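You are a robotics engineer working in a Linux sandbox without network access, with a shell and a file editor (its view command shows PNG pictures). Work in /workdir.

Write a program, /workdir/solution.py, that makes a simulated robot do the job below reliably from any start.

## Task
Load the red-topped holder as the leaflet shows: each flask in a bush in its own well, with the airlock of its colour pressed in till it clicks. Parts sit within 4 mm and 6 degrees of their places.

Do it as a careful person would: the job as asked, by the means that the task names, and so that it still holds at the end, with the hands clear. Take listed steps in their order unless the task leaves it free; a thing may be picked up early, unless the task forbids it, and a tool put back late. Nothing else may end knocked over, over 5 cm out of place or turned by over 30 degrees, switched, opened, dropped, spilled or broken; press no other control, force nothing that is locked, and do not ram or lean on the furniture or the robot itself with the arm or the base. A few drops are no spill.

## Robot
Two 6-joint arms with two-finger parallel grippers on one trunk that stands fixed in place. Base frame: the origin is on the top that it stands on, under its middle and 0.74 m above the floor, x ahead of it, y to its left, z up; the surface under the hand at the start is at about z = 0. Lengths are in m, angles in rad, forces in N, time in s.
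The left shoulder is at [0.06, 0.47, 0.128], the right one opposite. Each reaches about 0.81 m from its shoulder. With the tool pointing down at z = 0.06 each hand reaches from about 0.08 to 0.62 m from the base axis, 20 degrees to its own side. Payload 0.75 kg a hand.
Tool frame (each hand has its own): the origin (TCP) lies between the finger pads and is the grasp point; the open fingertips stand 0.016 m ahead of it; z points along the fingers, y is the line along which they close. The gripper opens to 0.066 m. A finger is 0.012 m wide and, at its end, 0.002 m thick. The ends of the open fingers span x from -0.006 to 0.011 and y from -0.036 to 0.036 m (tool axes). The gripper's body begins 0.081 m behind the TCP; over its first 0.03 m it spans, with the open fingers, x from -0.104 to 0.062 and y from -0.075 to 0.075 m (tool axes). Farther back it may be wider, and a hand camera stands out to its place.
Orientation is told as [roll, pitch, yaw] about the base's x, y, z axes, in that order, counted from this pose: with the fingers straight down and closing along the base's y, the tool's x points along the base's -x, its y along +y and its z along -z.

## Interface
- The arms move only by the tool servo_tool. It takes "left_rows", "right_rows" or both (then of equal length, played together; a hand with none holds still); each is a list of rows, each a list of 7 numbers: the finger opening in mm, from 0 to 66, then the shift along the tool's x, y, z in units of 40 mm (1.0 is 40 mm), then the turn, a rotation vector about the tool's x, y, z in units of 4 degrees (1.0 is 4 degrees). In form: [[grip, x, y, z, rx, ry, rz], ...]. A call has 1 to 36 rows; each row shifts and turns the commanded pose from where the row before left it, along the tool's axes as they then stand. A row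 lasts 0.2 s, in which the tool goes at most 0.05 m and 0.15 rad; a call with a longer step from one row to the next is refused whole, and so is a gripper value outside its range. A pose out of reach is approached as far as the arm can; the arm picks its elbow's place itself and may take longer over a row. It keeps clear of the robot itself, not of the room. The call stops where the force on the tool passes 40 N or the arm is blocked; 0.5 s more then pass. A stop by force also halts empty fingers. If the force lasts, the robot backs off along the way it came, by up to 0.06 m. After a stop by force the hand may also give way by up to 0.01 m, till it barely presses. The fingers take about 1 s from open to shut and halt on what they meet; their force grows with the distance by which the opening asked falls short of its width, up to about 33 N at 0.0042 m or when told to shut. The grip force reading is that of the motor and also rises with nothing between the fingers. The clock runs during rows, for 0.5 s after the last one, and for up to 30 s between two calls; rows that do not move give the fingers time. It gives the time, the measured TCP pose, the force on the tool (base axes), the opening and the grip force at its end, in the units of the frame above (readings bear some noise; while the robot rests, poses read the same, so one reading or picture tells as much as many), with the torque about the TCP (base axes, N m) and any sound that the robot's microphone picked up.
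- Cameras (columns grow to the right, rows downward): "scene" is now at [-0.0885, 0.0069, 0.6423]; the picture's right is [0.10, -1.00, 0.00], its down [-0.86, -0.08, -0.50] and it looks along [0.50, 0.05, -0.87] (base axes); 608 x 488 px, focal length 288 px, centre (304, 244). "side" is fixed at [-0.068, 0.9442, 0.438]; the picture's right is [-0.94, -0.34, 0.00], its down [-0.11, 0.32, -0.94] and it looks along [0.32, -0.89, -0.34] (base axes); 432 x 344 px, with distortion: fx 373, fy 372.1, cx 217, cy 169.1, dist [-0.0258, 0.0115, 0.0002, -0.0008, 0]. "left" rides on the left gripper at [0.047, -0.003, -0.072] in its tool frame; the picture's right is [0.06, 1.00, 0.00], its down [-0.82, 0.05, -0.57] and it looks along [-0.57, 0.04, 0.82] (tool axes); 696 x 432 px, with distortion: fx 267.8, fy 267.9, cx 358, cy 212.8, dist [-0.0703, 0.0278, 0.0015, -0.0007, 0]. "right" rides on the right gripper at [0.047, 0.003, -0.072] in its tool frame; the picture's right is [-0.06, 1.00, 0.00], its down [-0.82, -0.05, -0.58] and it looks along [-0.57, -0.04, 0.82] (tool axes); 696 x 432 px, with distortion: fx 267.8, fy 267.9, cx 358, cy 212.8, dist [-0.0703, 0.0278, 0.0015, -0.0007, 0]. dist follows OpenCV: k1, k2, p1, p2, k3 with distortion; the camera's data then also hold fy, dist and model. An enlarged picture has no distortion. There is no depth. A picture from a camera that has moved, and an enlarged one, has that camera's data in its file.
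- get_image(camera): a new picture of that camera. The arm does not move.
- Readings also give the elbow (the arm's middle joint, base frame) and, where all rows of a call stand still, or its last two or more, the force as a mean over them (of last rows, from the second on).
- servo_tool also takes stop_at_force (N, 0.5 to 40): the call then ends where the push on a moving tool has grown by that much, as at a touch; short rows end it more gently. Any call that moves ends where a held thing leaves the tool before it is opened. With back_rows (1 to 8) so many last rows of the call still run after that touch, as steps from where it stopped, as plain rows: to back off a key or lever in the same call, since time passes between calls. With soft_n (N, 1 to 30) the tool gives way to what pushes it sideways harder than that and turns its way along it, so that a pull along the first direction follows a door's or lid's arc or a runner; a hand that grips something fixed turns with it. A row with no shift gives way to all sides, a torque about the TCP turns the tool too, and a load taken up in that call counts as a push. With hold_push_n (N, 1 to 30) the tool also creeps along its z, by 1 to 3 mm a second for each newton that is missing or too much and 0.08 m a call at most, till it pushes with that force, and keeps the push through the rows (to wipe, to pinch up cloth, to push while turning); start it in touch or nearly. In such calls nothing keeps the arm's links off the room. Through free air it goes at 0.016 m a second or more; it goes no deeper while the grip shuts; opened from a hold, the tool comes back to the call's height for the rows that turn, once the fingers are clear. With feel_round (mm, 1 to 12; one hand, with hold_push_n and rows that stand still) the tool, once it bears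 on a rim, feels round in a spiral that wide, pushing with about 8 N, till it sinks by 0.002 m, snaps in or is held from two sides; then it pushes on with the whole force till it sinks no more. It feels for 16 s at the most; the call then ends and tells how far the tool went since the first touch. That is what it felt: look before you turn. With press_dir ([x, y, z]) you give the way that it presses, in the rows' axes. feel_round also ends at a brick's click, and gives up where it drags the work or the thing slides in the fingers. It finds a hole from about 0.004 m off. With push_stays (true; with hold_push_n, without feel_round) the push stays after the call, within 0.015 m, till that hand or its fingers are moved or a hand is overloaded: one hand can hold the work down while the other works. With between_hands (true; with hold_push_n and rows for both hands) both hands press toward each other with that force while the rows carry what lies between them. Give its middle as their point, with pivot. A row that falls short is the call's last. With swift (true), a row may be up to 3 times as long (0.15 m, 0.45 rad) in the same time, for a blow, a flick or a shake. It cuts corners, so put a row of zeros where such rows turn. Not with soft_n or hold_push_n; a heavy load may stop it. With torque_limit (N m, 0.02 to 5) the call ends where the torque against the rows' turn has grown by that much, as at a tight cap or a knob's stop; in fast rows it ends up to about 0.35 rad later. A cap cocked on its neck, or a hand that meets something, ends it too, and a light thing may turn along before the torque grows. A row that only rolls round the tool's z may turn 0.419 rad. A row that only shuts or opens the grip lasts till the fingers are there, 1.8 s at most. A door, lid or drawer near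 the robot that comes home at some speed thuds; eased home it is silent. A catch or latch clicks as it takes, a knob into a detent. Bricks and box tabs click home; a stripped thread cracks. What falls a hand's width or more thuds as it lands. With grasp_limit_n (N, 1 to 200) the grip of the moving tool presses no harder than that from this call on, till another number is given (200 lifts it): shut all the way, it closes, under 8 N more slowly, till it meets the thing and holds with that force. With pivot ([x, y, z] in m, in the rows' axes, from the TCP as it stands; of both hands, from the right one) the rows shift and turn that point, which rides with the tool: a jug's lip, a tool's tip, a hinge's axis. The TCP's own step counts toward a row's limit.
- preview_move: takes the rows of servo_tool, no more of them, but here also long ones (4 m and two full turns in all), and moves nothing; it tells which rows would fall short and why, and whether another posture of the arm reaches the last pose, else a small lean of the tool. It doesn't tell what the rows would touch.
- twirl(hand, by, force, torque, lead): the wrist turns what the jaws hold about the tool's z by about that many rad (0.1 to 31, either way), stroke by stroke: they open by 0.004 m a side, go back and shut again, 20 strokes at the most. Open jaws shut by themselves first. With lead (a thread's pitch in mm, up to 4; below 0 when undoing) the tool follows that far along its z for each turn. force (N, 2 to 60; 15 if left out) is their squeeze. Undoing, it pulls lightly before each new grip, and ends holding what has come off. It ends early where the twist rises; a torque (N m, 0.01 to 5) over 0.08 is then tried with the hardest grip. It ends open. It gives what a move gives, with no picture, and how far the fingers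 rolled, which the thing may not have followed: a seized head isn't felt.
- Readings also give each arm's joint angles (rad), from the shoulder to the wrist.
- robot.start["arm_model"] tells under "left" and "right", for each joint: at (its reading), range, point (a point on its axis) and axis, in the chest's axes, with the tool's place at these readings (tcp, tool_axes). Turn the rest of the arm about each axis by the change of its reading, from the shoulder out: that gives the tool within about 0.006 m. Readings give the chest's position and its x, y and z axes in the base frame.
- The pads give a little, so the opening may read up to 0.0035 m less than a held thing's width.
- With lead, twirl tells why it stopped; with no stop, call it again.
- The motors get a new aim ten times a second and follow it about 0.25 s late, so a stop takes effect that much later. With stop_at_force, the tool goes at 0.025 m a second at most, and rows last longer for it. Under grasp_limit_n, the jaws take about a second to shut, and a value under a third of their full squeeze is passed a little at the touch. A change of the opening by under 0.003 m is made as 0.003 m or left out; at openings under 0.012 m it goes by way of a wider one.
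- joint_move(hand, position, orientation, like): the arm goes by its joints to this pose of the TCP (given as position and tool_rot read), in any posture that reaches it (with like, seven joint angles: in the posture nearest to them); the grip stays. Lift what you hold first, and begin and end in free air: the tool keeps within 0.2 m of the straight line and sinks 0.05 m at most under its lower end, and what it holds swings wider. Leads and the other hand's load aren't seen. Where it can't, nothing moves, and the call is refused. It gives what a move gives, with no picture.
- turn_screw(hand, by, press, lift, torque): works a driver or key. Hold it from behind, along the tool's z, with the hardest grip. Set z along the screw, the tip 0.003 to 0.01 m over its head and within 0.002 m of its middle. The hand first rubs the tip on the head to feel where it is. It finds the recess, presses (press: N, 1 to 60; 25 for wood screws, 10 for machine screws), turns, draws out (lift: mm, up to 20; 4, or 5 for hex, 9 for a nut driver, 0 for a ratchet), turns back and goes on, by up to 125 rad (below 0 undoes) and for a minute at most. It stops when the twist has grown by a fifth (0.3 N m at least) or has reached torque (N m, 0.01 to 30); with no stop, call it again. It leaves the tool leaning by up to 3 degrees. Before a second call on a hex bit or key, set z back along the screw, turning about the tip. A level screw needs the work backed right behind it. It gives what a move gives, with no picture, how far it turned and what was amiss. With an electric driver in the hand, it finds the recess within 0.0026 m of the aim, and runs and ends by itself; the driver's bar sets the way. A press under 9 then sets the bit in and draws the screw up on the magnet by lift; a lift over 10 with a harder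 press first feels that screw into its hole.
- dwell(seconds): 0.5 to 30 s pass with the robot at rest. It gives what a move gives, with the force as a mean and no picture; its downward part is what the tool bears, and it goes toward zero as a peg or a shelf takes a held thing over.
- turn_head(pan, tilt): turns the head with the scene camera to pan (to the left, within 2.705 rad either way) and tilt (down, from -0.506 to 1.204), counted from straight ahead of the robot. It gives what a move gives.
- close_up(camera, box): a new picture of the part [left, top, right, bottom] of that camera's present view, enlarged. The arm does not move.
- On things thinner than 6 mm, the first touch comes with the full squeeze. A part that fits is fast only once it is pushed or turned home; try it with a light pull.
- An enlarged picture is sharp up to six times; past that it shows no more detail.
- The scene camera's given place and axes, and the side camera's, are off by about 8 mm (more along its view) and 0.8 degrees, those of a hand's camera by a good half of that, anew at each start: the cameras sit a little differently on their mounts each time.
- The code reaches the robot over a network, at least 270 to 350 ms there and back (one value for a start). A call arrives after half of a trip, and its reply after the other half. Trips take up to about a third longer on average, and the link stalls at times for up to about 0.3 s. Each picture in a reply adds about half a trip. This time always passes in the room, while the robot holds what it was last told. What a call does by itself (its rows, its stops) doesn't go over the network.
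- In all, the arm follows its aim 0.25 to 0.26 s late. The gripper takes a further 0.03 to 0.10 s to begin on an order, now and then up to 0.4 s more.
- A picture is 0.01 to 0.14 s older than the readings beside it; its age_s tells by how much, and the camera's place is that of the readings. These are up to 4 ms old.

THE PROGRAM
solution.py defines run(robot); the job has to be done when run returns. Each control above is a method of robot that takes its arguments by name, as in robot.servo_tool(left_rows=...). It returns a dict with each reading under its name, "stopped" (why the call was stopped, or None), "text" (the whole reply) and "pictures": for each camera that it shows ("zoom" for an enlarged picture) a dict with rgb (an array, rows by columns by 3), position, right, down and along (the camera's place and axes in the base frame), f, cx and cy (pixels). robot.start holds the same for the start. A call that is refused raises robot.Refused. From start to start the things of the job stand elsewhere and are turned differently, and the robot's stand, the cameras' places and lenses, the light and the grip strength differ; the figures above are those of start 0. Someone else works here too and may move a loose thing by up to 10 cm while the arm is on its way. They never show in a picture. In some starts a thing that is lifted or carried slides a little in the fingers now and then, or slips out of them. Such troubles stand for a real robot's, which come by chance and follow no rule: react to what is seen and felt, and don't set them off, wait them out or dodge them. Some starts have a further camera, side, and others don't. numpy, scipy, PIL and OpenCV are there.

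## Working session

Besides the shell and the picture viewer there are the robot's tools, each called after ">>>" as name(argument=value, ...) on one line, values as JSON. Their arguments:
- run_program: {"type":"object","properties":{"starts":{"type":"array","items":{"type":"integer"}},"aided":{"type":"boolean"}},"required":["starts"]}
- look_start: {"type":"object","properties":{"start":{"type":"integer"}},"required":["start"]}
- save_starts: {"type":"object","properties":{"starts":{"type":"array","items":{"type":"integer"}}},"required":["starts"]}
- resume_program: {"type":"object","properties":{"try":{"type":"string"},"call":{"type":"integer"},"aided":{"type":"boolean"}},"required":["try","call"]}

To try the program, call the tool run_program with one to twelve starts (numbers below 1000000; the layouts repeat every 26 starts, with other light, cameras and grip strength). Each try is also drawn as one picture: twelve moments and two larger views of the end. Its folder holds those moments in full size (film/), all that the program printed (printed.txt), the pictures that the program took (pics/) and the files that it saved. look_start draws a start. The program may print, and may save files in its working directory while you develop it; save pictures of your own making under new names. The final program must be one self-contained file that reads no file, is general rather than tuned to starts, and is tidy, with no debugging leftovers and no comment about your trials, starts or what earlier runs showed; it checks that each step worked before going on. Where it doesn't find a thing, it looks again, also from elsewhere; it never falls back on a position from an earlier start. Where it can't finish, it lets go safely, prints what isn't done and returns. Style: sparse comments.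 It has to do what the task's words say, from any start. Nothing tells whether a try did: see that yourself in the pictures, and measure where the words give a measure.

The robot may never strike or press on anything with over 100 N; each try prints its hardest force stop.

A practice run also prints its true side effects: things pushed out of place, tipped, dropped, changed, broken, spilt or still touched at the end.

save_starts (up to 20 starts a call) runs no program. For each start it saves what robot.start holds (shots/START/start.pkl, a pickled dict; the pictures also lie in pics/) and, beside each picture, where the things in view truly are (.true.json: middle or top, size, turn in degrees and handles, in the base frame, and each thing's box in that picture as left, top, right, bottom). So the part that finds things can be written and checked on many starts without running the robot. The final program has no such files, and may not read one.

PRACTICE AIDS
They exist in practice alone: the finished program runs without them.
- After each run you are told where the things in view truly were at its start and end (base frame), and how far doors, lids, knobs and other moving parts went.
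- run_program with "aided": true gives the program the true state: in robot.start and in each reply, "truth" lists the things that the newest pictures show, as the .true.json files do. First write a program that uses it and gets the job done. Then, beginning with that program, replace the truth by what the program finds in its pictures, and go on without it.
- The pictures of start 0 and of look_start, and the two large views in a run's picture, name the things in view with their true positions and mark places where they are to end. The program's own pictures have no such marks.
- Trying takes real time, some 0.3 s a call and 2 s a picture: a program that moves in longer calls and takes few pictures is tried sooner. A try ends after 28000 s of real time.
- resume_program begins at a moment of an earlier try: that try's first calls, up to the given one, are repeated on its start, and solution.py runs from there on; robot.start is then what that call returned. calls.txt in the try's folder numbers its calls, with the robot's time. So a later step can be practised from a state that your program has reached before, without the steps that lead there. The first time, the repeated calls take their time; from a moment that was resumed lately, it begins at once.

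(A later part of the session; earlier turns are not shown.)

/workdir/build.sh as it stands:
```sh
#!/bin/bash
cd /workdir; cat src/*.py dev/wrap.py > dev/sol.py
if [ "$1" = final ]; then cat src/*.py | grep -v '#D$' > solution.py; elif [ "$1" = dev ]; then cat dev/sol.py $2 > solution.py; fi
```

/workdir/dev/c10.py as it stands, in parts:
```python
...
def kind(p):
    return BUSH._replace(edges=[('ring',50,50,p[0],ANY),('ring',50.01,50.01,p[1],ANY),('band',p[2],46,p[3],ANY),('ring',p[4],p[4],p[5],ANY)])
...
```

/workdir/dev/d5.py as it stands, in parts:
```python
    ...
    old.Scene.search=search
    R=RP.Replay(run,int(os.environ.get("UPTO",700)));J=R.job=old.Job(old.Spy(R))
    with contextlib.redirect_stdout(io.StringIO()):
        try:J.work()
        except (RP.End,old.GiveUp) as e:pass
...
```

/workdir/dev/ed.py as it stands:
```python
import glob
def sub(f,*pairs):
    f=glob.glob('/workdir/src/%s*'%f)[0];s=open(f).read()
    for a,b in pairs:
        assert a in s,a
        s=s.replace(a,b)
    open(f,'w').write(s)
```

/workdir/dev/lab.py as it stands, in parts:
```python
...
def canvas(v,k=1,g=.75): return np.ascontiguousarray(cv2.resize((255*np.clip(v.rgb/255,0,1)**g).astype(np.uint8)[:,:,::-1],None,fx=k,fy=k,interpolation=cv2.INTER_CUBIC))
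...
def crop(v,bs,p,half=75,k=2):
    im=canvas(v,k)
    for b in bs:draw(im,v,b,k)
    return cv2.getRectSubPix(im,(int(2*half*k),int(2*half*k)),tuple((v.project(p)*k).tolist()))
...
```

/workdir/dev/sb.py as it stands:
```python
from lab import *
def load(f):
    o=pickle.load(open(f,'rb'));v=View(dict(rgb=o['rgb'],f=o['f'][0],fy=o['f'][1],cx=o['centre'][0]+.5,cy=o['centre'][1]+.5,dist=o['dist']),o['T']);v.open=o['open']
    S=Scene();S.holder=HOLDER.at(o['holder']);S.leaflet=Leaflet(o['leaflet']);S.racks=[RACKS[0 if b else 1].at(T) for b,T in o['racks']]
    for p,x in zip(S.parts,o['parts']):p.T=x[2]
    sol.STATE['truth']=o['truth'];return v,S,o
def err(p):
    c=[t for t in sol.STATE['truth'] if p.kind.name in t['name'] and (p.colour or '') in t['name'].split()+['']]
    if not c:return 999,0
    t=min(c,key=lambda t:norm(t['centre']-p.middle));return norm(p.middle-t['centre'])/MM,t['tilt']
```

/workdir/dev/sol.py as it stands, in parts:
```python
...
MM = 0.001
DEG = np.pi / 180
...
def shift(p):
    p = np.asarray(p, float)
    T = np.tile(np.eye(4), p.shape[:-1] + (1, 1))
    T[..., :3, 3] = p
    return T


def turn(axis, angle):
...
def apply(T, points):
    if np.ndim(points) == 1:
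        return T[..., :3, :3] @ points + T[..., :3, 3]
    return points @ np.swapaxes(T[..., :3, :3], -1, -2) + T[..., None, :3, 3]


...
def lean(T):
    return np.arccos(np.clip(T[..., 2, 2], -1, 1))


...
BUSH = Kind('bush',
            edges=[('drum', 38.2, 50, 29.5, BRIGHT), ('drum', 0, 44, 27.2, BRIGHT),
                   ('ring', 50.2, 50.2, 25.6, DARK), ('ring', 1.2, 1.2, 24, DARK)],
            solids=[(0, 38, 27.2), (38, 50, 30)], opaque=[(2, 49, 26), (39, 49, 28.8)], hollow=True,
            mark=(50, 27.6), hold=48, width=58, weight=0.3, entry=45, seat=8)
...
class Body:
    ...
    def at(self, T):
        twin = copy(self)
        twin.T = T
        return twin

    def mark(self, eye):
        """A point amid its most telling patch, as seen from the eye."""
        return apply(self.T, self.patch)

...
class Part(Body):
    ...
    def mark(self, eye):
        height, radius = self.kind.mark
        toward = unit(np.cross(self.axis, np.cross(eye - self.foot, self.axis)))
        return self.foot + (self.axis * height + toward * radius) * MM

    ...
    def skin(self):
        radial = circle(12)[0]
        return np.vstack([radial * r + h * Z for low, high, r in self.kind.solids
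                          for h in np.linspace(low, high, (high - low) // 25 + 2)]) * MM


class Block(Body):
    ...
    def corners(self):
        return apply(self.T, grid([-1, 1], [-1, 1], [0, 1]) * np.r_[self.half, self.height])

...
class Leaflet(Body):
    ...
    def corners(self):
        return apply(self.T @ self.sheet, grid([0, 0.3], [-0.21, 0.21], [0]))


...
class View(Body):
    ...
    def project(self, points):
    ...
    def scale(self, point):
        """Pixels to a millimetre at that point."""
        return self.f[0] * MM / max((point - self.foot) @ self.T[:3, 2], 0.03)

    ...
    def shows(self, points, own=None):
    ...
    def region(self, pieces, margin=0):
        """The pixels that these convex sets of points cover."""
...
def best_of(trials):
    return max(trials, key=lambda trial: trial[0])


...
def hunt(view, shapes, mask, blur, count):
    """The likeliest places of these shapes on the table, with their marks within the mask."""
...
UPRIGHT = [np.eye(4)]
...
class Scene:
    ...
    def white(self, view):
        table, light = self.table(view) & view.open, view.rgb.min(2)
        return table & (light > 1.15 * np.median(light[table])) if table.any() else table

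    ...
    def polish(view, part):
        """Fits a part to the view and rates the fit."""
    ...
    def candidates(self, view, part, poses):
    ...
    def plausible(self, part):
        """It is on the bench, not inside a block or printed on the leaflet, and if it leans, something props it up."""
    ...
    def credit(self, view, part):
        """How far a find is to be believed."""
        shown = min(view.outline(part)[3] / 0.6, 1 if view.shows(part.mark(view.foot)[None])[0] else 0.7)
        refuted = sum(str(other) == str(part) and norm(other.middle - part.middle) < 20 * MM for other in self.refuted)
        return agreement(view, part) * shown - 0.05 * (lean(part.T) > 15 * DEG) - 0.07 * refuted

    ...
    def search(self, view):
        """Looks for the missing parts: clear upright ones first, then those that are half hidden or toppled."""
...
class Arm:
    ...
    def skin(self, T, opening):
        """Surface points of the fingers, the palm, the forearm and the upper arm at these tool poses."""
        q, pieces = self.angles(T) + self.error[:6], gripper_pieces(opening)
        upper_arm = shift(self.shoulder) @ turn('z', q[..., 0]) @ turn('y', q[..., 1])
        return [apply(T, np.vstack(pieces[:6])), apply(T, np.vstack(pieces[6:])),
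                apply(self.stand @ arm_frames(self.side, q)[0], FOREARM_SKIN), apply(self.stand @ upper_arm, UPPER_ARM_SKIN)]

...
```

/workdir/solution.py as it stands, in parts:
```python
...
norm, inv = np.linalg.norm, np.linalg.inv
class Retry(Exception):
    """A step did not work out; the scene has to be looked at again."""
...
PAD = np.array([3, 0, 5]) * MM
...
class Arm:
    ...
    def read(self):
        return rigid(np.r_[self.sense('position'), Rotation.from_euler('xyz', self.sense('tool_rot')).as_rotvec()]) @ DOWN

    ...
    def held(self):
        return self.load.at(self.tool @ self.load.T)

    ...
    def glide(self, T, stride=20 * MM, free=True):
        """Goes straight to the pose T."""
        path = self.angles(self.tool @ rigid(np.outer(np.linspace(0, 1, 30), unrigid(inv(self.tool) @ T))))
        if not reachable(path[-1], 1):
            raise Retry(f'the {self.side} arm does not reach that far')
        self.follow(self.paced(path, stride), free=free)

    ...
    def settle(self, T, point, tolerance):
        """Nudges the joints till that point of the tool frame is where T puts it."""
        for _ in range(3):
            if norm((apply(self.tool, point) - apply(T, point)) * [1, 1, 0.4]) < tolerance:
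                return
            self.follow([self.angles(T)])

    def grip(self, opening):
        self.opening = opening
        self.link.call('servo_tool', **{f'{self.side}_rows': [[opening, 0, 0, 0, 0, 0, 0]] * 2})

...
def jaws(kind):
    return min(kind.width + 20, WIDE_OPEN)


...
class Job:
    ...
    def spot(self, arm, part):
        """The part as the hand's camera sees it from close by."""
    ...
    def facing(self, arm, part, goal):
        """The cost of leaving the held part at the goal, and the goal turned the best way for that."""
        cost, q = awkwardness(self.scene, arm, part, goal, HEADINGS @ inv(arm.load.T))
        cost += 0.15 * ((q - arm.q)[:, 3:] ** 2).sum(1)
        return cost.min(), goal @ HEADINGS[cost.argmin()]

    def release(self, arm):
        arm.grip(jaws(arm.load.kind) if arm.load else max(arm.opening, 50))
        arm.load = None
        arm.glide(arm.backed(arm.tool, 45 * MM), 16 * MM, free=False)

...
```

```bash
cd /workdir; for s in 7 18 23; do echo "== $s"; grep -n -A14 "DROP bush" runs/016_start$s/printed.txt | cut -c1-200; done; ls tmp/searches | wc -l
```

```text
== 7
71:[99 181] #### DROP bush [122.1 239.1  24. ] [-0.9  0.   0.5]
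72-[101 188] load bush 0.78 [ 0.1 -0.  -0.1 -2.6  1.5  0.4] TRUE-off [-0.6 -0.2 -0. ] tilt 61
73-[102 190] down 6 [122.  238.7  29.1] [-0.8 -0.5  1.9]
74-[103 191] down 0 [121.9 239.6  23.8] [-0.3 -0.4  1.3]
75-[104 193] down -3 [122.4 238.9  22.8] [-1.1  1.2  8.1]
76-[105 194] down -6 [122.4 237.8  22.5] [-1.9  1.7 14.4]
77-[116 206] === carry bush left [451.  322.8  -0. ] -> [265.9 250.1   8. ] cost 0.23 0.01 tilt 0.15 [-21.4  14.2 107.1   1.4  49.    6.4]
78-[118 243] spot bush 0.80 [1.6 1.8 1.5] 0.00 TRUE-off [-0.4  0.6  1.5] tilt 0
79-[120 248] at grasp [-0.2  0.1 -0. ] [ 1.4 -0.1  2. ]
80-[121 250] gripped 56.60
81-[123 251] load bush 0.74 [-0.7 -0.1 -0.9  0.  -8.3 -0.3] TRUE-off [-0.   0.3  1.6] tilt 0
82-[123 251] vantage [0. 0. 0.] 60.00 60.00
83-[125 256] load bush 0.76 [ 0.   0.  -0.1 -0.7  2.8  0.3] TRUE-off [-0.6  0.6  0.1] tilt 0
84-[125 256] aim True 0.84 0.84 0.46 [ 0.4  0.5 -0.2]
85-[126 258] over [ 0.4  0.1 42.7] [ 0.7 -0.3  1.7]
== 18
71:[108 190] #### DROP bush [156.6 274.6  24. ] [-0.7 -0.6  0.5]
72-[110 196] load bush 0.86 [ 0.2 -0.  -0.1 -0.2 -0.5  0. ] TRUE-off [ 0.1 -1.7 -0.4] tilt 62
73-[111 198] down 6 [156.4 275.6  29.8] [-0.6 -1.3  1.3]
74-[112 200] down 0 [155.7 275.   23.4] [0.  0.1 0.9]
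75-[113 201] down -3 [156.6 274.4  22.2] [-2.4 -1.1  6.2]
76-[114 202] down -6 [158.2 272.2  20.3] [-0.6 -2.8  9.2]
77-[115 204] down -9 [157.3 272.5  16.2] [-0.6 -2.1  6.5]
78-[126 215] found bush 0.57 [245.9  46.4  94.8] 180.00 TRUE-off [-21.1  -2.6  36.8] tilt 1
79-[126 215] === carry bush right [  89.  -338.6   -0. ] -> [266. -35.   8.] cost 7.14 6.70 tilt 0.00 [ 75.1 -35.2 156.4   2.8  58.7   5.7]
80-[128 252] spot bush 0.77 [-0.6  1.7  0.6] 0.00 TRUE-off [-0.6  1.1  0.6] tilt 0
81-[130 256] at grasp [ 0.3 -0.6 -1.3] [-0.1  0.2  2.8]
82-[131 258] gripped 58.30
83-[133 260] load bush 0.73 [-0.8 -0.3  0.4  5.  -3.  -0. ] TRUE-off [-0.9  2.4 -0.1] tilt 0
84-[133 260] vantage [0. 0. 0.] 60.00 60.00
85-[133 260] route 28 [3 0] [-10.5 -10.5  20.2]
== 23
71:[100 178] #### DROP bush [93.3 79.  24. ] [0.3 0.8 0.5]
72-[103 189] load bush 0.90 [ 0.1 -0.   0.  -0.9 -1.1  0.4] TRUE-off [-0.  -0.3  0.2] tilt 61
73-[104 191] down 6 [94.3 79.7 27.8] [ 0.  -0.8  1.2]
74-[105 192] down 0 [93.5 79.  23.1] [ 0.9 -0.1  1.8]
75-[106 193] down -3 [94.  77.4 23.2] [-0.4  3.2  3.1]
76-[107 194] down -6 [93.7 76.3 23.3] [1.5 0.4 8.2]
77-[118 206] found bush 0.53 [245.9  61.   94.8] 180.00 TRUE-off [-20.1  -4.   36.8] tilt 0
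78-[118 206] === carry bush left [121.4  -4.3  -0. ] -> [266.  149.9   8. ] cost 0.23 0.00 tilt 0.15 [-81.6  25.   90.1   1.2  58.9   3.9]
79-[120 244] spot bush 0.83 [-0.9 -0.9  0.1] 0.00 TRUE-off [-0.5 -0.2  0.1] tilt 0
80-[123 249] at grasp [-1.6 -0.   0.7] [0.4 0.  2. ]
81-[124 251] gripped 57.70
82-[126 252] load bush 0.83 [-0.7  0.1 -0.6  0.2 -0.2 -0. ] TRUE-off [-0.6 -0.7 -0.1] tilt 0
83-[126 252] vantage [0. 0. 0.] 60.00 60.00
84-[128 257] load bush 0.84 [ 0.  -0.  -0.  -1.1  3.2  0. ] TRUE-off [ 0.5 -1.2  1.1] tilt 0
85-[128 257] aim True 0.78 0.78 0.40 [ 0.5 -0.8  0.7]
83
```

```bash
cd /workdir/dev; sed -e 's/J=R.job=old.Job(old.Spy(R))/pass/' -e 's/try:J.work()/try:old.main(old.Spy(R))/' -e 's#tmp/searches#tmp/searches2#g' d5.py > d5b.py
(UPTO=260 timeout 560 python d5b.py 016_start7 016_start18 016_start23 > ../tmp/d5b_a.txt 2>&1 &) ; UPTO=200 timeout 560 python d5b.py 016_start21 016_start12 016_start3; cat ../tmp/d5b_a.txt
```

```text
016_start21 200 [(9, True), (92, True), (141, False), (151, True), (153, False), (163, True), (170, True), (177, True), (179, False), (181, False), (183, False), (185, False), (187, False)]
016_start12 200 [(9, True), (128, True), (151, True), (153, False), (163, True), (170, True), (177, True), (184, True), (186, False), (196, True)]
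016_start7 260 [(9, True), (116, True), (139, True), (146, True), (153, True), (155, False), (157, False), (159, False), (168, True), (175, True), (182, True), (184, False), (186, False), (188, False), (190, False), (192, False), (194, False), (198, False), (200, False), (202, False), (204, False), (206, False), (215, True), (222, True), (224, False), (226, False), (235, True), (242, True), (249, True), (251, False), (253, False), (255, False), (257, False), (259, False)]
```

```bash
cd /workdir/dev; cat ../tmp/d5b_a.txt | cut -c1-80; cat > e1.py <<'E'
from sb import *
sol.trace=lambda *a:0
ims=[]
for f in sorted(glob.glob('/workdir/tmp/searches2/*.pkl')):
    v,S,o=load(f)
    for t in o['truth'] or []:
        if 'bush' in t['name'] and t['tilt']>20:
            c=np.array(t['centre']);px=v.project(c);ok=v.shows(c[None])[0]
            if ok:print(f[23:-4],o['rgb'].shape[0]>500,t['tilt'],c/MM,round(v.scale(c),2))
            last=t
print(last)
E
timeout 300 python e1.py
```

```text
016_start7 260 [(9, True), (116, True), (139, True), (146, True), (153, True), (
016_start12_151 True 86 [ 418. -242.   29.] 0.88
016_start12_163 True 86 [ 418. -242.   29.] 0.88
016_start12_170 True 86 [ 418. -242.   29.] 1.0
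016_start12_177 True 86 [ 418. -242.   29.] 0.85
016_start12_184 True 86 [ 418. -242.   29.] 0.88
016_start12_186 False 86 [ 418. -242.   29.] 0.8
016_start12_196 True 86 [ 418. -242.   29.] 0.88
016_start21_092 True 86 [484. -13.  28.] 0.92
016_start21_141 False 86 [484. -13.  28.] 0.89
016_start21_151 True 86 [484. -13.  28.] 0.92
016_start21_163 True 86 [484. -13.  28.] 0.92
016_start21_170 True 86 [484. -13.  28.] 0.98
016_start21_177 True 86 [484. -13.  28.] 0.96
016_start21_183 False 86 [484. -13.  28.] 0.55
016_start21_187 False 86 [484. -13.  28.] 0.68
016_start7_116 True 86 [ 92. 162.  29.] 1.36
016_start7_139 True 86 [ 92. 162.  29.] 1.36
016_start7_146 True 86 [ 92. 162.  29.] 1.31
016_start7_153 True 86 [ 92. 162.  29.] 1.5
016_start7_157 False 86 [ 92. 162.  29.] 1.08
016_start7_168 True 86 [ 92. 162.  29.] 1.37
016_start7_175 True 86 [ 92. 162.  29.] 1.31
016_start7_182 True 86 [ 92. 162.  29.] 1.5
016_start7_186 False 86 [ 92. 162.  29.] 1.08
016_start7_190 False 86 [ 92. 162.  29.] 1.05
016_start7_215 True 86 [ 92. 162.  29.] 1.31
016_start7_222 True 86 [ 92. 162.  29.] 1.5
016_start7_226 False 86 [ 92. 162.  29.] 1.08
016_start7_235 True 86 [ 92. 162.  29.] 1.37
016_start7_242 True 86 [ 92. 162.  29.] 1.31
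016_start7_249 True 86 [ 92. 162.  29.] 1.5
016_start7_253 False 86 [ 92. 162.  29.] 1.08
016_start7_255 False 86 [ 92. 162.  29.] 0.82
016_start7_257 False 86 [ 92. 162.  29.] 1.05
{'name': 'well bush', 'centre': [0.092, 0.162, 0.029], 'size': [0.06, 0.06, 0.05], 'yaw': -88.0, 'tilt': 86, 'foot_top_z': [-0.015, 0.072]}
```

```bash
cd /workdir/dev; cat ../tmp/d5b_a.txt | cut -c1-80; ls ../tmp/searches2 | sed 's/_[0-9]*.pkl//' | sort | uniq -c; pgrep -af d5b; cat > e2.py <<'E'
from sb import *
sol.trace=lambda *a:0
ims=[]
for n in sys.argv[1:]:
    v,S,o=load(f'/workdir/tmp/searches2/016_start{n}.pkl')
    for t in o['truth'] or []:
        if 'bush' in t['name'] and t['tilt']>20:
            c=np.array(t['centre']);k=3.6/v.scale(c)
            im=cv2.getRectSubPix(canvas(v),(int(110*v.scale(c)),)*2,tuple(v.project(c).tolist()))
            ims.append(cv2.resize(im,(360,360),interpolation=cv2.INTER_CUBIC))
while len(ims)%4:ims.append(ims[0]*0)
cv2.imwrite('/workdir/tmp/v.png',np.vstack([np.hstack(ims[i:i+4]) for i in range(0,len(ims),4)]))
E
timeout 200 python e2.py 12_151 12_186 21_092 21_141 7_116 7_157 7_190 7_255
```

```text
016_start7 260 [(9, True), (116, True), (139, True), (146, True), (153, True), (
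     10 016_start12
     13 016_start21
     34 016_start7
```

View /workdir/tmp/v.png

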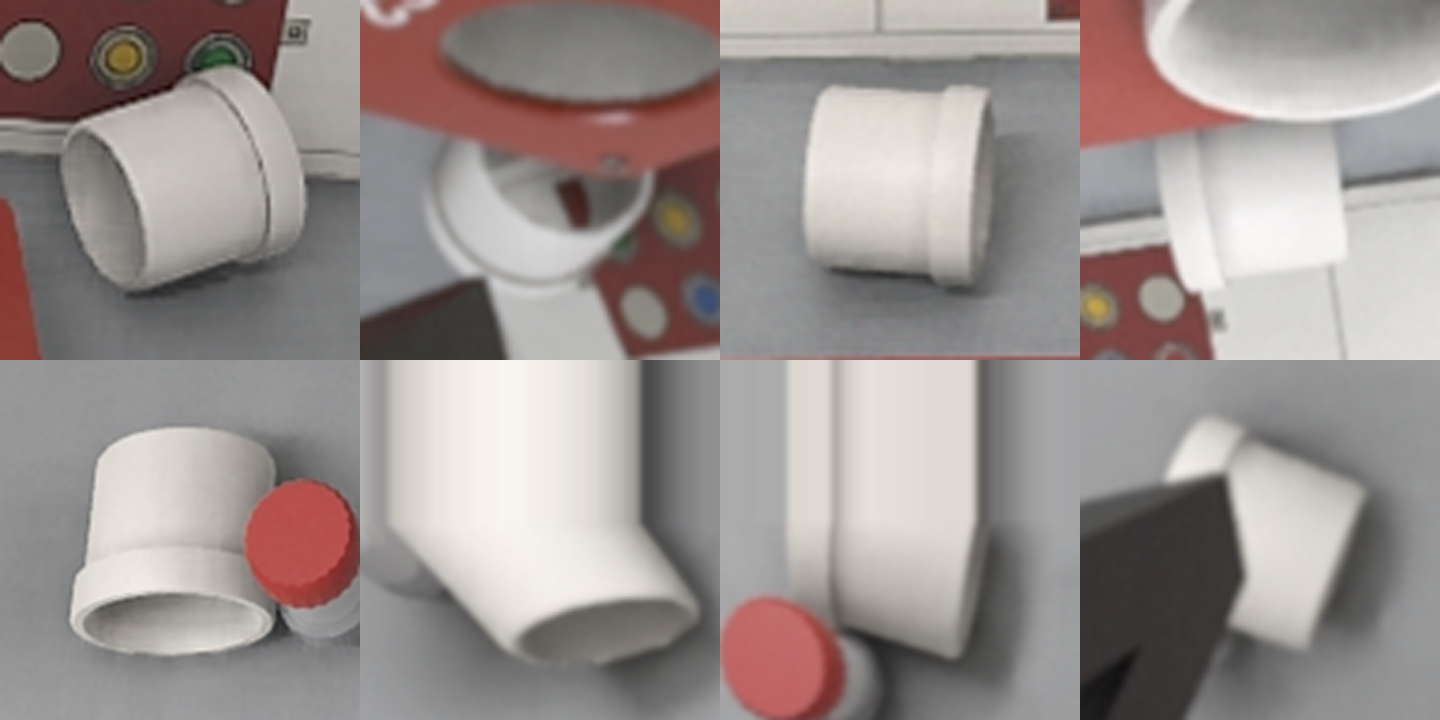

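```bash
cd /workdir/dev; cat > e3.py <<'E'
from sb import *
sol.trace=lambda *a:0
ims=[]
for n in sys.argv[1:]:
    v,S,o=load(f'/workdir/tmp/searches2/016_start{n}.pkl');v.things=S.blocks+S.known
    for t in o['truth'] or []:
        if 'bush' in t['name'] and t['tilt']>20:
            c=np.array(t['centre']);best=[]
            for h in range(0,360,15):
                p=Part(BUSH,None,shift(c)@turn('z',h*DEG)@turn('y',86*DEG)@shift(-25*MM*Z));S.polish(v,p);best.append((p.quality,p,h))
            q,p,h=best_of(best)
            print(n,round(q,2),h,(p.middle-c)/MM,lean(p.T)/DEG,'credit',S.credit(v,p),S.plausible(p),'mark white',S.white(v)[tuple(np.rint(v.project(p.mark(v.foot))[::-1]).astype(int))],[str(x) for x in S.missing])
            ims.append(cv2.resize(crop(v,[p],c,55*v.scale(c),4),(480,480)))
cv2.imwrite('/workdir/tmp/v.png',np.hstack(ims))
E
timeout 200 python e3.py 12_151 21_092 7_116
(UPTO=160 timeout 500 python d5b.py 016_start18 016_start23 > ../tmp/d5b_a.txt 2>&1 &)
```

```text
12_151 0.83 270 [-1.2   0.71 -0.  ] 85.6391124324818 credit 0.780605738393722 True mark white True ['bush']
21_092 0.64 270 [-0.52 -0.19 -0.  ] 86.03693449704866 credit 0.5877640837278121 True mark white True ['bush']
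7_116 0.69 195 [ 0.07  0.02 -0.  ] 85.86089326947564 credit 0.6433173090219497 True mark white True ['bush']
```

View /workdir/tmp/v.png

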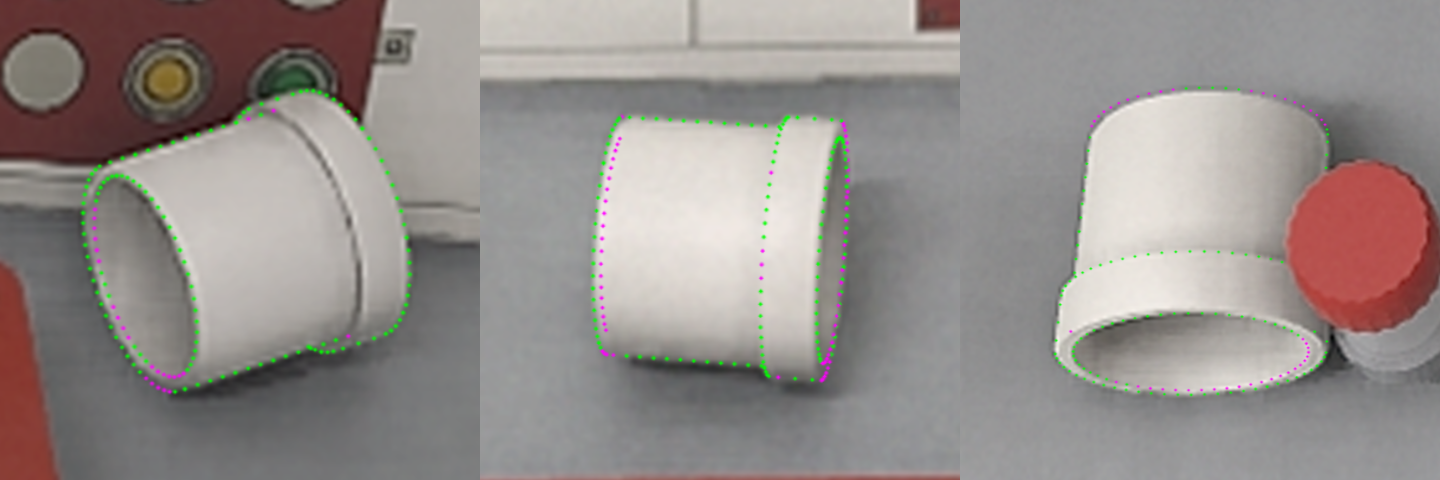

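```bash
cd /workdir/dev; cat > p1.py <<'E'
from ed import sub
sub('20',
("""# Entry and seat are the foot's heights over the table where it goes in and where it rests.
Kind = namedtuple('Kind', 'name edges solids opaque hollow mark hold width weight entry seat', defaults=[None] * 8)""",
"""# Entry and seat are the foot's heights over the table where it goes in and where it rests.
# Lying is its lean in degrees when it is on its side.
Kind = namedtuple('Kind', 'name edges solids opaque hollow mark hold width weight entry seat lying', defaults=[None] * 9)"""),
("opaque=[(2, 49, 26), (39, 49, 28.8)]","opaque=[(0.6, 49, 26), (39, 49, 28.8)]"),
("entry=45, seat=8)","entry=45, seat=8, lying=86)"),
("entry=58, seat=6)","entry=58, seat=6, lying=90)"),
("entry=134, seat=120)","entry=134, seat=120, lying=90)"))
sub('40',
("""UPRIGHT = [np.eye(4)]
TOPPLED = [turn('z', heading * DEG) @ turn('y', tilt * DEG)
           for tilt, step in ((25, 45), (60, 20), (90, 15), (118, 20), (180, 360)) for heading in range(0, 360, step)]
""","""def toppled_poses(kind):
    return [turn('z', heading * DEG) @ turn('y', tilt * DEG)
            for tilt, step in ((25, 45), (60, 20), (kind.lying, 15), (118, 20), (180, 360))
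            for heading in range(0, 360, step)]
"""),
("""    def candidates(self, view, part, poses):""","""    def candidates(self, view, part, toppled):"""),
("""        if poses is TOPPLED:
            mask &= ~view.region([self.leaflet.corners()] + [self.holder.corners()[1::2]] * (part.colour == 'red'), 4)
        for rough in hunt(view, [part.at(T) for T in poses], mask, 1.6, 20 if poses is TOPPLED else 4 if part.colour else 12):
            if poses is TOPPLED:
""","""        poses, count = [np.eye(4)], 4 if part.colour else 12
        if toppled:
            poses, count = toppled_poses(part.kind), 20
            mask &= ~view.region(self.lookalikes(part), 4)
        for rough in hunt(view, [part.at(T) for T in poses], mask, 1.6, count):
            if toppled:
"""),
("""    def plausible(self, part):""","""    def lookalikes(self, part):
        \"\"\"Corner points of the known things that have the part's colour.\"\"\"
        shapes = [self.leaflet.corners()]
        if part.colour == 'red':
            shapes.append(self.holder.corners()[1::2])
        if part.kind is BUSH:
            shapes += [rack.corners() for rack in self.racks] + [apply(other.T, other.skin()) for other in self.known]
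        return shapes

    def plausible(self, part):"""),
("""        for poses, needed in ((UPRIGHT, 0.72), (UPRIGHT, 0.72), (TOPPLED, 0.5)):""","""        for toppled, needed in ((False, 0.72), (False, 0.72), (True, 0.5)):"""),
("self.candidates(view, part, poses)","self.candidates(view, part, toppled)"))
sub('60',("""turn('y', 90 * DEG) @ shift(-part.height / 2 * Z)""","""turn('y', part.kind.lying * DEG) @ shift(-part.height / 2 * Z)"""))
E
python p1.py; cd ..; ./build.sh; grep -n "TOPPLED\|UPRIGHT" src/*.py; cd dev; cat > e4.py <<'E'
from sb import *
found=[]
sol.trace=lambda *a:found.append(a[2]) if a[0]=='found' else 0
F=sorted(glob.glob('/workdir/tmp/searches2/*.pkl'))[int(sys.argv[1])::int(sys.argv[2])]
for f in F:
    v,S,o=load(f)
    for p in S.known:
        if p.kind is BUSH and (err(p)[0]>8 or err(p)[1]>20) and lean(p.T)>.2:p.T=None
    M=S.missing
    if len(M)>4:continue
    found.clear();t=time.process_time();S.search(v)
    print(f[23:-4],o['rgb'].shape[0]>500,'%.1fs'%(time.process_time()-t),[(str(p),'missing' if p.T is None else (round(err(p)[0]),round(lean(p.T)/DEG))) for p in M],np.array(found),flush=True)
E
timeout 550 python e4.py 0 1; cat ../tmp/d5b_a.txt | cut -c1-150
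```

```text
016_start12_128 True 1.0s [('bush', (0, 0))] [0.82]
016_start12_151 True 27.3s [('bush', 'missing')] []
016_start12_153 False 7.8s [('bush', 'missing')] []
016_start12_163 True 28.6s [('bush', 'missing')] []
016_start12_170 True 24.0s [('bush', 'missing')] []
016_start12_177 True 16.5s [('bush', 'missing')] []
016_start12_184 True 31.1s [('red airlock', (2, 90)), ('bush', 'missing')] [0.76]
016_start12_186 False 5.9s [('bush', 'missing')] []
016_start12_196 True 28.6s [('bush', 'missing')] []
016_start21_092 True 32.4s [('bush', (2, 86))] [0.66]
016_start21_141 False 5.1s [('bush', (3, 86))] [0.66]
016_start21_151 True 32.0s [('bush', (2, 86))] [0.67]
016_start21_153 False 8.2s [('bush', 'missing')] []
016_start21_163 True 31.1s [('bush', (2, 86))] [0.66]
016_start21_170 True 27.2s [('bush', (2, 86))] [0.72]
016_start21_177 True 16.7s [('bush', (2, 86))] [0.69]
016_start21_179 False 3.1s [('bush', 'missing')] []
016_start21_181 False 1.7s [('bush', 'missing')] []
016_start21_183 False 4.9s [('bush', (2, 86))] [0.56]
016_start21_185 False 4.4s [('bush', 'missing')] []
016_start21_187 False 3.6s [('bush', (2, 85))] [0.77]
016_start7_116 True 31.3s [('bush', (0, 86))] [0.64]
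016_start7_139 True 29.9s [('bush', (0, 86))] [0.65]
016_start7_146 True 24.8s [('bush', (0, 86))] [0.65]
016_start7_153 True 24.2s [('bush', (0, 86))] [0.66]
016_start7_155 False 5.8s [('bush', 'missing')] []
016_start7_157 False 3.5s [('bush', 'missing')] []
016_start7_159 False 6.3s [('bush', 'missing')] []
016_start7_168 True 35.4s [('bush', (0, 86))] [0.64]
016_start7_175 True 26.7s [('bush', (0, 86))] [0.66]
016_start18 160 [(9, True), (126, True), (151, False)]
016_start23 160 [(9, True), (118, True), (144, False), (154, True)]
```

```bash
cd /workdir; grep -n -B9 -A7 "no free way" runs/016_start21/printed.txt | cut -c1-170 | head -75
```

```text
227-[454 990] in [0.9 0.7 6. ] [-0.4  1.   2.4]
228-[454 992]    !! servo_tool None snap
229-[455 992] press 8 [ 0.1 -1.   0.3] 0.51 [ 0.2  2.5 16.5]
230-[466 1002] === carry red airlock right [ 93.7 -76.2  15.6] -> [120. 220.   0.] cost 14.06 5.77 tilt 0.90 [110.7   3.5 141.8 -69.8  29.8 -65.4]
231-[469 1017] spot red airlock 0.95 [-3.   0.3  2.7] 87.82 TRUE-off [-2.3  1.   1.8] tilt 89
232-[471 1021] at grasp [0.6 0.3 0.9] [ 0.  -3.3  1.4]
233-[472 1023] gripped 30.40
234-[474 1025] load red airlock 0.85 [ 0.  -0.2  1.   6.1 -5.9 -8. ] TRUE-off [-1.9  1.4  0.6] tilt 89
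235-[474 1025] route 31 [11  7] [ 62. -12.  25.]
236:Trying again: there is no free way for the right arm.
237-[476 1028] load red airlock 0.87 [-0.   0.   0.  -0.   1.1  0.1] TRUE-off [-1.7  1.7  0.6] tilt 89
238-[476 1028] route 32 [11  7] [66.9 -9.3 25. ]
239-[477 1028] load red airlock 0.87 [ 0.   0.   0.   0.4 -0.1 -0.5] TRUE-off [-1.7  1.7  0.6] tilt 89
240-[477 1028] route 32 [11  7] [66.9 -9.3 25. ]
241-[478 1028] load red airlock 0.87 [-0.   0.  -0.   0.1 -0.1 -0.1] TRUE-off [-1.7  1.7  0.6] tilt 89
242-[478 1028] route 32 [11  7] [66.9 -9.2 25. ]
243-[509 1071] found red airlock 0.74 [ 86.2 -69.9  15.7] 89.63 TRUE-off [ 1.2  1.4 -0.1] tilt 89
244-[509 1071] === carry red airlock right [ 86.2 -69.9  15.7] -> [120. 220.   0.] cost 14.25 5.96 tilt 0.90 [111.    4.  141.2 -70.9  29.1 -65.8]
245-[512 1088] spot red airlock 0.94 [-3.3  0.4  2.9] 87.80 TRUE-off [-2.   1.6  1.8] tilt 89
246-[514 1092] at grasp [0.3 0.2 0.4] [ 1.1 -3.9  1.4]
247-[515 1094] gripped 30.50
248-[517 1096] load red airlock 0.84 [ -0.   -0.    1.4 -10.   -7.8  13. ] TRUE-off [-1.9  2.1  1.3] tilt 89
249-[517 1096] route 31 [11  7] [ 54.3 -14.9  25. ]
250:Trying again: there is no free way for the right arm.
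251-[519 1099] load red airlock 0.88 [-0.  -0.1 -0.  -1.2  0.3  1.4] TRUE-off [-1.7  1.9  0.4] tilt 89
252-[519 1099] route 32 [11  7] [ 59.3 -12.7  25. ]
253-[520 1099] load red airlock 0.88 [-0.   0.   0.   0.4  0.2 -0.5] TRUE-off [-1.7  1.9  0.4] tilt 89
254-[520 1099] route 32 [11  7] [ 59.3 -12.7  25. ]
255-[521 1099] load red airlock 0.88 [-0.  0.  0. -0. -0. -0.] TRUE-off [-1.7  1.9  0.4] tilt 89
256-[521 1099] route 32 [11  7] [ 59.3 -12.7  25. ]
257-[553 1143] found red airlock 0.74 [ 78.1 -70.7  15.7] 89.69 TRUE-off [ 0.8  0.7 -0. ] tilt 89
258-[553 1143] === carry red airlock right [ 78.1 -70.7  15.7] -> [120. 220.   0.] cost 20.11 11.84 tilt 0.90 [113.    4.5 140.6 -69.5  30.4 -65.2]
259-[556 1160] spot red airlock 0.93 [-3.2  0.3  2.4] 87.86 TRUE-off [-2.4  1.   1.4] tilt 89
260-[558 1164] at grasp [ 0.6 -0.  -0.4] [-0.4 -3.1  1.1]
261-[559 1166] gripped 30.50
262-[561 1168] load red airlock 0.87 [ 0.4 -0.   0.9 -0.7 -4.7  0.9] TRUE-off [-2.   1.5  0.9] tilt 89
263-[561 1168] route 31 [11  7] [ 49.3 -17.   25. ]
264:Trying again: there is no free way for the right arm.
265-[563 1171] load red airlock 0.88 [ 0.  -0.1 -0.  -0.7  0.2  0.8] TRUE-off [-1.2  1.5  1.4] tilt 88
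266-[563 1171] route 32 [11  7] [ 55.9 -14.2  25. ]
267-[564 1171] load red airlock 0.89 [ 0.   0.  -0.   0.2 -0.3 -0.3] TRUE-off [-1.2  1.5  0.4] tilt 88
268-[564 1171] route 32 [11  7] [ 55.9 -14.2  25. ]
269-[565 1171] load red airlock 0.90 [ 0.  -0.  -0.  -0.1  0.   0.1] TRUE-off [-1.2  1.5  0.4] tilt 88
270-[565 1171] route 32 [11  7] [ 55.9 -14.2  25. ]
271-[596 1214] found red airlock 0.68 [ 73.3 -73.3  15.9] 89.83 TRUE-off [1.5 0.8 1. ] tilt 89
272-[596 1214] === carry red airlock right [ 73.3 -73.3  15.9] -> [120. 220.   0.] cost 23.18 14.90 tilt 0.90 [114.    4.2 141.1 -70.   30.6 -64.4]
273-[599 1230] spot red airlock 0.95 [-3.2  0.4  2.4] 87.82 TRUE-off [-2.   1.4  2.3] tilt 89
274-[601 1234] at grasp [ 0.  -0.4 -0.2] [ 0.8 -3.5 -0.3]
275-[602 1236] gripped 30.40
276-[604 1239] load red airlock 0.89 [-0.3 -0.   0.6  3.9 -7.1 -4.9] TRUE-off [-1.9  2.   0.4] tilt 89
277-[604 1239] route 31 [11  7] [ 46.1 -18.1  25. ]
278:Trying again: there is no free way for the right arm.
279-[606 1241] load red airlock 0.89 [-0.  -0.   0.   0.   0.6 -0. ] TRUE-off [-2.1  1.8  1. ] tilt 89
280-[606 1241] route 32 [11  7] [ 51.9 -15.7  25. ]
281-[607 1241] load red airlock 0.90 [-0.  -0.   0.  -0.1  0.7  0.2] TRUE-off [-2.1  1.8  0. ] tilt 89
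282-[607 1241] route 32 [11  7] [ 51.9 -15.7  25. ]
283-[608 1241] load red airlock 0.90 [ 0.   0.  -0.   0.3 -0.5 -0.4] TRUE-off [-2.1  1.8  0. ] tilt 89
284-[608 1241] route 32 [11  7] [ 51.9 -15.7  25. ]
285-[637 1281] found red airlock 0.70 [ 60.2 -79.1  16. ] 89.98 TRUE-off [1. 2. 1.] tilt 89
```

```bash
cd /workdir; grep -n -B4 -A8 "did not get round" runs/016_start12/printed.txt | cut -c1-170 | head -40; cat dev/rep.py
```

```text
78-[103 190] home [-0.   0.1  3.9] [0.6 1.4 1.1]
79-[114 201] === carry bush right [ 218.6 -282.3   -0. ] -> [ 266.  -135.1    8. ] cost 0.22 0.00 tilt 0.15 [ 49.3 -14.  141.7  -1.5  45.3   2.4]
80-[116 208] spot bush 0.79 [ 0.3  2.  -0.1] 0.00 TRUE-off [-0.   1.7 -0.1] tilt 0
81-[118 212] at grasp [ 4.5  5.7 12.1] [-5.4 -6.5 33.8]
82:Trying again: the fingers did not get round the bush.
83-[128 220] track bush 0.06 [ 0.2  1.8 -0. ] TRUE-off [ 10.9 -60.4  -0. ] tilt 0
84-[128 220] found bush 0.82 [ 208.2 -219.8   -0. ] 0.00 TRUE-off [ 0.2  0.2 -0. ] tilt 0
85-[128 220] === carry bush right [ 208.2 -219.8   -0. ] -> [ 266.  -135.1    8. ] cost 0.22 0.00 tilt 0.15 [ 58.6  -5.8 133.3  -0.9  45.5  -0.7]
86-[130 229] spot bush 0.76 [-0.3  1.6  0.5] 0.00 TRUE-off [-0.1  1.8  0.5] tilt 0
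87-[132 233] at grasp [-0.3 -0.1  0.1] [0.9 0.3 2.5]
88-[133 235] gripped 57.80
89-[135 237] load bush 0.80 [-0.5 -0.2 -1.1  3.3 -8.4 -0.5] TRUE-off [-0.5  1.5  1.1] tilt 0
90-[135 237] #### DROP bush [ 315.  -238.5   24. ] [ 0.2 -0.9  0.5]
--
178-[459 1144] found blue flask 0.85 [ 310.  -312.2   22.9] 89.85 TRUE-off [-0.8 -0.   0.1] tilt 90
179-[459 1144] === carry blue flask right [ 310.  -312.2   22.9] -> [120. 220.   0.] cost 11.83 3.76 tilt 0.90 [ 82.3   9.6 132.5 -46.3  61.8 -22.8]
180-[461 1157] spot blue flask 0.78 [-0.   1.   0.8] 89.94 TRUE-off [-0.7  1.1  1. ] tilt 90
181-[463 1161] at grasp [-2.2  5.1  6.2] [-17.4  -4.4  29.1]
182:Trying again: the fingers did not get round the blue flask.
183-[473 1172] === carry blue flask right [ 310.  -312.3   22.9] -> [120. 220.   0.] cost 11.77 3.70 tilt 0.90 [ 82.3   9.5 132.5 -46.3  61.8 -22.8]
184-[475 1183] spot blue flask 0.79 [-0.2  0.9  1. ] 89.89 TRUE-off [-0.8  1.   1.2] tilt 90
185-[477 1187] at grasp [-1.   2.5  4.3] [-11.5  -4.2  19.1]
186-[481 1193] gripped 26.70
187-solution.py:559: RuntimeWarning: Mean of empty slice.
188-  return contour, pixel, normal, seen.mean()
189-
numpy/_core/_methods.py:144: RuntimeWarning: invalid value encountered 
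190-  ret = ret.dtype.type(ret / rcount)
import re,glob,sys,pickle
import numpy as np
# anomalies of a batch of runs
vec=lambda s:np.array(s.split(),float)
for d in sorted(glob.glob(f'/workdir/runs/{sys.argv[1]}*')):
    T=[l.strip() for l in open(d+'/printed.txt') if not l.startswith('...')]
    print('---',d.split('/')[-1],'carries',sum('===' in l for l in T),'snaps',sum('snap' in l for l in T),T[-1][-28:]);prev=''
    L,M=pickle.load(open(d+'/log.pkl','rb'))
    for n,(a,k,r) in enumerate(L):
        if isinstance(r,str):print('  refused',n,r[:100]);continue
        for x in r:
            if 'leant' in x or 'out of reach' in x or 'touch' in x:print('  ',n,x)
    if sum(a=='turn_head' for a,k,r in L)>1:print('   pans',[n for n,(a,k,r) in enumerate(L) if a=='turn_head'])
    for l in T:
        bad=re.search('Trying|Stopped|Traceback|Error|No click|File "',l) or ('!!' in l and 'snap' not in l)
        m=re.match(r'\[.*?\] load (.*?) (\d\.\d\d) \[(.*?)\]( TRUE-off \[(.*?)\])?',l)
        if m:v=vec(m[3]);bad=np.abs(v[:3]).max()>2.5 or np.abs(v[3:]).max()>40 or float(m[2])<.6 or (m[5] and np.abs(vec(m[5])).max()>4.5)
        m=re.match(r'\[.*?\] (found|spot) (.*?) (\d\.\d\d) \[(.*?)\] (\S+)( TRUE-off \[(.*?)\])?',l)
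        if m:bad=float(m[3])<.6 or (m[7] and np.abs(vec(m[7])).max()>(7 if m[1]=='found' else 4))
        m=re.match(r'\[.*?\] track (.*?) (\d\.\d\d)',l)
        if m:bad=float(m[2])<.45
        m=re.match(r'\[.*?\] aim \S+ (\S+) \S+ \S+ \[(.*?)\]',l)
        if m:bad=float(m[1])<.5 or np.abs(vec(m[2])).max()>4.5
        m=re.match(r'\[.*?\] (in|home|at grasp|over|down \S+|press \d+) \[(.*?)\].*\[(.*?)\]',l)
        if m:
            v,F=vec(m[2]),vec(m[3]);bad=np.abs(F).max()>(29 if 'press' in l else 15) or (m[1]=='over' and prev in('in','press')) or (m[1]=='home' and v[2]>8) or ('down' not in l and np.abs(v[:2]).max()>4.5);prev=m[1].split()[0]
        if '===' in l:prev=''
        if ' route ' in l:bad=vec(l.split('[')[-1][:-1]).min()<3
        if bad:print('  ',re.sub(' +',' ',l)[:130])
```

```bash
cd /workdir/dev; cat > p2.py <<'E'
from ed import sub
sub('30',("return contour, pixel, normal, seen.mean()","return contour, pixel, normal, seen.sum() / max(len(seen), 1)"))
sub('50',("- kind.width) < 6","- kind.width) < 7"))
sub('70',
("""        found = self.spot(arm, part)
        pose = found.T @ grasp
        arm.glide(pose @ shift(-28 * MM * Z))
        arm.settle(pose @ shift(-28 * MM * Z), PAD, (1.4 if part.kind is BUSH else 2.2) * MM)
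""","""        found = self.spot(arm, part)
        part.T, pose = found.T, found.T @ grasp
        arm.glide(pose @ shift(-28 * MM * Z))
        arm.settle(pose @ shift(-28 * MM * Z), PAD, (1.4 if part.kind is BUSH else 2.2) * MM)
        if norm(self.spot(arm, part).handle - found.handle) > 8 * MM:
            raise Retry(f'the {part} has moved')
"""),
("""    def release(self, arm):
        arm.grip(jaws(arm.load.kind) if arm.load else max(arm.opening, 50))
""","""    def release(self, arm, part):
        arm.grip(jaws(part.kind))
"""),
("self.release(arm)\n","self.release(arm, part)\n"),
("""costs = [self.facing(arm, part, spot)[0] for spot in spots]""","""costs = [self.facing(arm, part, spot)[0] + 30 * norm(spot[:3, 3] - held.foot) for spot in spots]"""))
E
python p2.py; cd ..; ./build.sh dev; python -c "import ast;ast.parse(open('solution.py').read())"
```

```text
(no output)
```

>>> run_program(starts=[209,220,222,228,229,230,212,215,218,226])

```text
start 209: the program ran to its end; ended at 622 s after 375 calls; force stops 0; side effects: none; picture: runs/017_start209/film.png
truly, at the start (base frame, m): well bush middle [0.214, -0.19, 0.025], turned 10.0 degrees; red banded flask middle [0.126, -0.081, 0.064], turned 143.0 degrees; well bush middle [0.406, -0.109, 0.025], turned -12.0 degrees; yellow banded flask middle [0.413, 0.289, 0.064], turned 31.0 degrees; well bush middle [0.288, -0.302, 0.025], turned 152.0 degrees; blue banded flask middle [0.073, 0.093, 0.064], turned 128.0 degrees; well bush middle [0.395, -0.274, 0.025], turned 106.0 degrees; green banded flask middle [0.348, 0.414, 0.064], turned 169.0 degrees; red topped airlock middle [0.063, -0.191, 0.04], turned -17.0 degrees; yellow topped airlock middle [0.345, -0.512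, 0.04], turned -15.0 degrees; blue topped airlock middle [0.237, -0.544, 0.04], turned -163.0 degrees; green topped airlock middle [0.231, -0.516, 0.015], turned 88.0 degrees
truly, at the end (base frame, m): well bush middle [0.302, 0.0, 0.033], turned 15.0 degrees; red banded flask middle [0.3, 0.086, 0.07], turned 167.0 degrees; well bush middle [0.301, 0.086, 0.033], turned 15.0 degrees; yellow banded flask middle [0.215, 0.0, 0.07], turned -17.0 degrees; well bush middle [0.216, 0.0, 0.033], turned -172.0 degrees; blue banded flask middle [0.302, 0.001, 0.07], turned 152.0 degrees; well bush middle [0.216, -0.085, 0.033], turned 155.0 degrees; green banded flask middle [0.215, -0.085, 0.07], turned 98.0 degrees; red topped airlock middle [0.3, 0.086, 0.16], turned -41.0 degrees; yellow topped airlock middle [0.215, 0.0, 0.16], turned 69.0 degrees; blue topped airlock middle [0.302, 0.001, 0.16], turned -79.0 degrees; green topped airlock middle [0.215, -0.085, 0.16], turned 171.0 degrees
..............................................................................................................................................................................................................................................................................................................................................................................................................................................................................................................................................................................................................................................................................................................................................................................................................................................................................................................................................................................................................................................................................................................................................................................................................................................................................................................................................................................................................................................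.....................................................................................................................................................................................................................................................................................................................................................................................................................................................................................................................................................................................................................................................................................................................................................................................................................................................................................................................................................................................................................................................................................................................................................

start 220: the program ran to its end; ended at 608 s after 382 calls; force stops 0; side effects: none; picture: runs/017_start220/film.png
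truly, at the start (base frame, m): well bush middle [0.219, -0.282, 0.025], turned -110.0 degrees; red banded flask middle [0.162, -0.111, 0.064], turned -141.0 degrees; well bush middle [0.481, -0.541, 0.025], turned -85.0 degrees; yellow banded flask middle [0.479, 0.137, 0.064], turned -142.0 degrees; well bush middle [0.346, -0.254, 0.025], turned -146.0 degrees; blue banded flask middle [0.124, 0.192, 0.064], turned 77.0 degrees; well bush middle [0.485, -0.419, 0.025], turned 165.0 degrees; green banded flask middle [0.312, 0.381, 0.064], turned -133.0 degrees; red topped airlock middle [0.135, -0.531, 0.056], turned 14.0 degrees; yellow topped airlock middle [0.368, -0.345, 0.04], turned -64.0 degrees; blue topped airlock middle [0.103, -0.327, 0.04], turned -99.0 degrees; green topped airlock middle [0.225, -0.461, 0.04], turned -76.0 degrees; leaflet middle [0.553, -0.139, 0.133], turned -96.0 degrees
truly, at the end (base frame, m): well bush middle [0.266, -0.136, 0.033], turned -100.0 degrees; red banded flask middle [0.351, 0.037, 0.07], turned -116.0 degrees; well bush middle [0.353, -0.05, 0.033], turned -15.0 degrees; yellow banded flask middle [0.266, -0.05, 0.07], turned -177.0 degrees; well bush middle [0.267, -0.05, 0.033], turned -120.0 degrees; blue banded flask middle [0.354, -0.051, 0.07], turned 89.0 degrees; well bush middle [0.351, 0.036, 0.033], turned -146.0 degrees; green banded flask middle [0.267, -0.136, 0.07], turned -168.0 degrees; red topped airlock middle [0.351, 0.037, 0.16], turned -163.0 degrees; yellow topped airlock middle [0.266, -0.05, 0.16], turned -28.0 degrees; blue topped airlock middle [0.354, -0.051, 0.16], turned -135.0 degrees; green topped airlock middle [0.267, -0.136, 0.16], turned -16.0 degrees
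................................................................................................................................................................................................................................................................................................................................................................................................................................................................................................................................................................................................................................................................................................................................................................................................................................................................................................................................................................................................................................................................................................................................................................................................................................................................................................................................................................................................................................................................................................................................................................................................................................................................................................................................................................................................................................................................................................................................................................................................................................................................................................................................................................................................................................................................................................................................................................................................................................................................................................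...................................................................................................

start 222: the program ran to its end; ended at 664 s after 409 calls; force stops 0; side effects: none; picture: runs/017_start222/film.png
truly, at the start (base frame, m): well bush middle [0.159, -0.183, 0.025], turned 100.0 degrees; red banded flask middle [0.408, 0.248, 0.064], turned 142.0 degrees; well bush middle [0.179, -0.384, 0.025], turned 88.0 degrees; yellow banded flask middle [0.335, 0.394, 0.064], turned 164.0 degrees; well bush middle [0.452, -0.097, 0.025], turned 94.0 degrees; blue banded flask middle [0.299, 0.185, 0.064], turned -97.0 degrees; well bush middle [0.28, -0.222, 0.025], turned -20.0 degrees; green banded flask middle [0.125, 0.261, 0.064], turned 16.0 degrees; red topped airlock middle [0.264, -0.54, 0.04], turned -172.0 degrees; yellow topped airlock middle [0.409, -0.244, 0.04], turned 48.0 degrees; blue topped airlock middle [0.428, -0.372, 0.015], turned -95.0 degrees; green topped airlock middle [0.247, -0.369, 0.04], turned 149.0 degrees; leaflet middle [0.615, 0.059, 0.133], turned -88.0 degrees
truly, at the end (base frame, m): well bush middle [0.267, 0.0, 0.033], turned 87.0 degrees; red banded flask middle [0.352, 0.085, 0.07], turned 117.0 degrees; well bush middle [0.266, -0.086, 0.033], turned 112.0 degrees; yellow banded flask middle [0.267, -0.001, 0.07], turned 116.0 degrees; well bush middle [0.352, -0.001, 0.033], turned 115.0 degrees; blue banded flask middle [0.352, -0.001, 0.07], turned -109.0 degrees; well bush middle [0.351, 0.084, 0.033], turned -8.0 degrees; green banded flask middle [0.267, -0.086, 0.07], turned 15.0 degrees; red topped airlock middle [0.352, 0.085, 0.16], turned -29.0 degrees; yellow topped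 airlock middle [0.267, -0.001, 0.16], turned 84.0 degrees; blue topped airlock middle [0.352, -0.001, 0.16], turned -73.0 degrees; green topped airlock middle [0.267, -0.086, 0.16], turned -174.0 degrees
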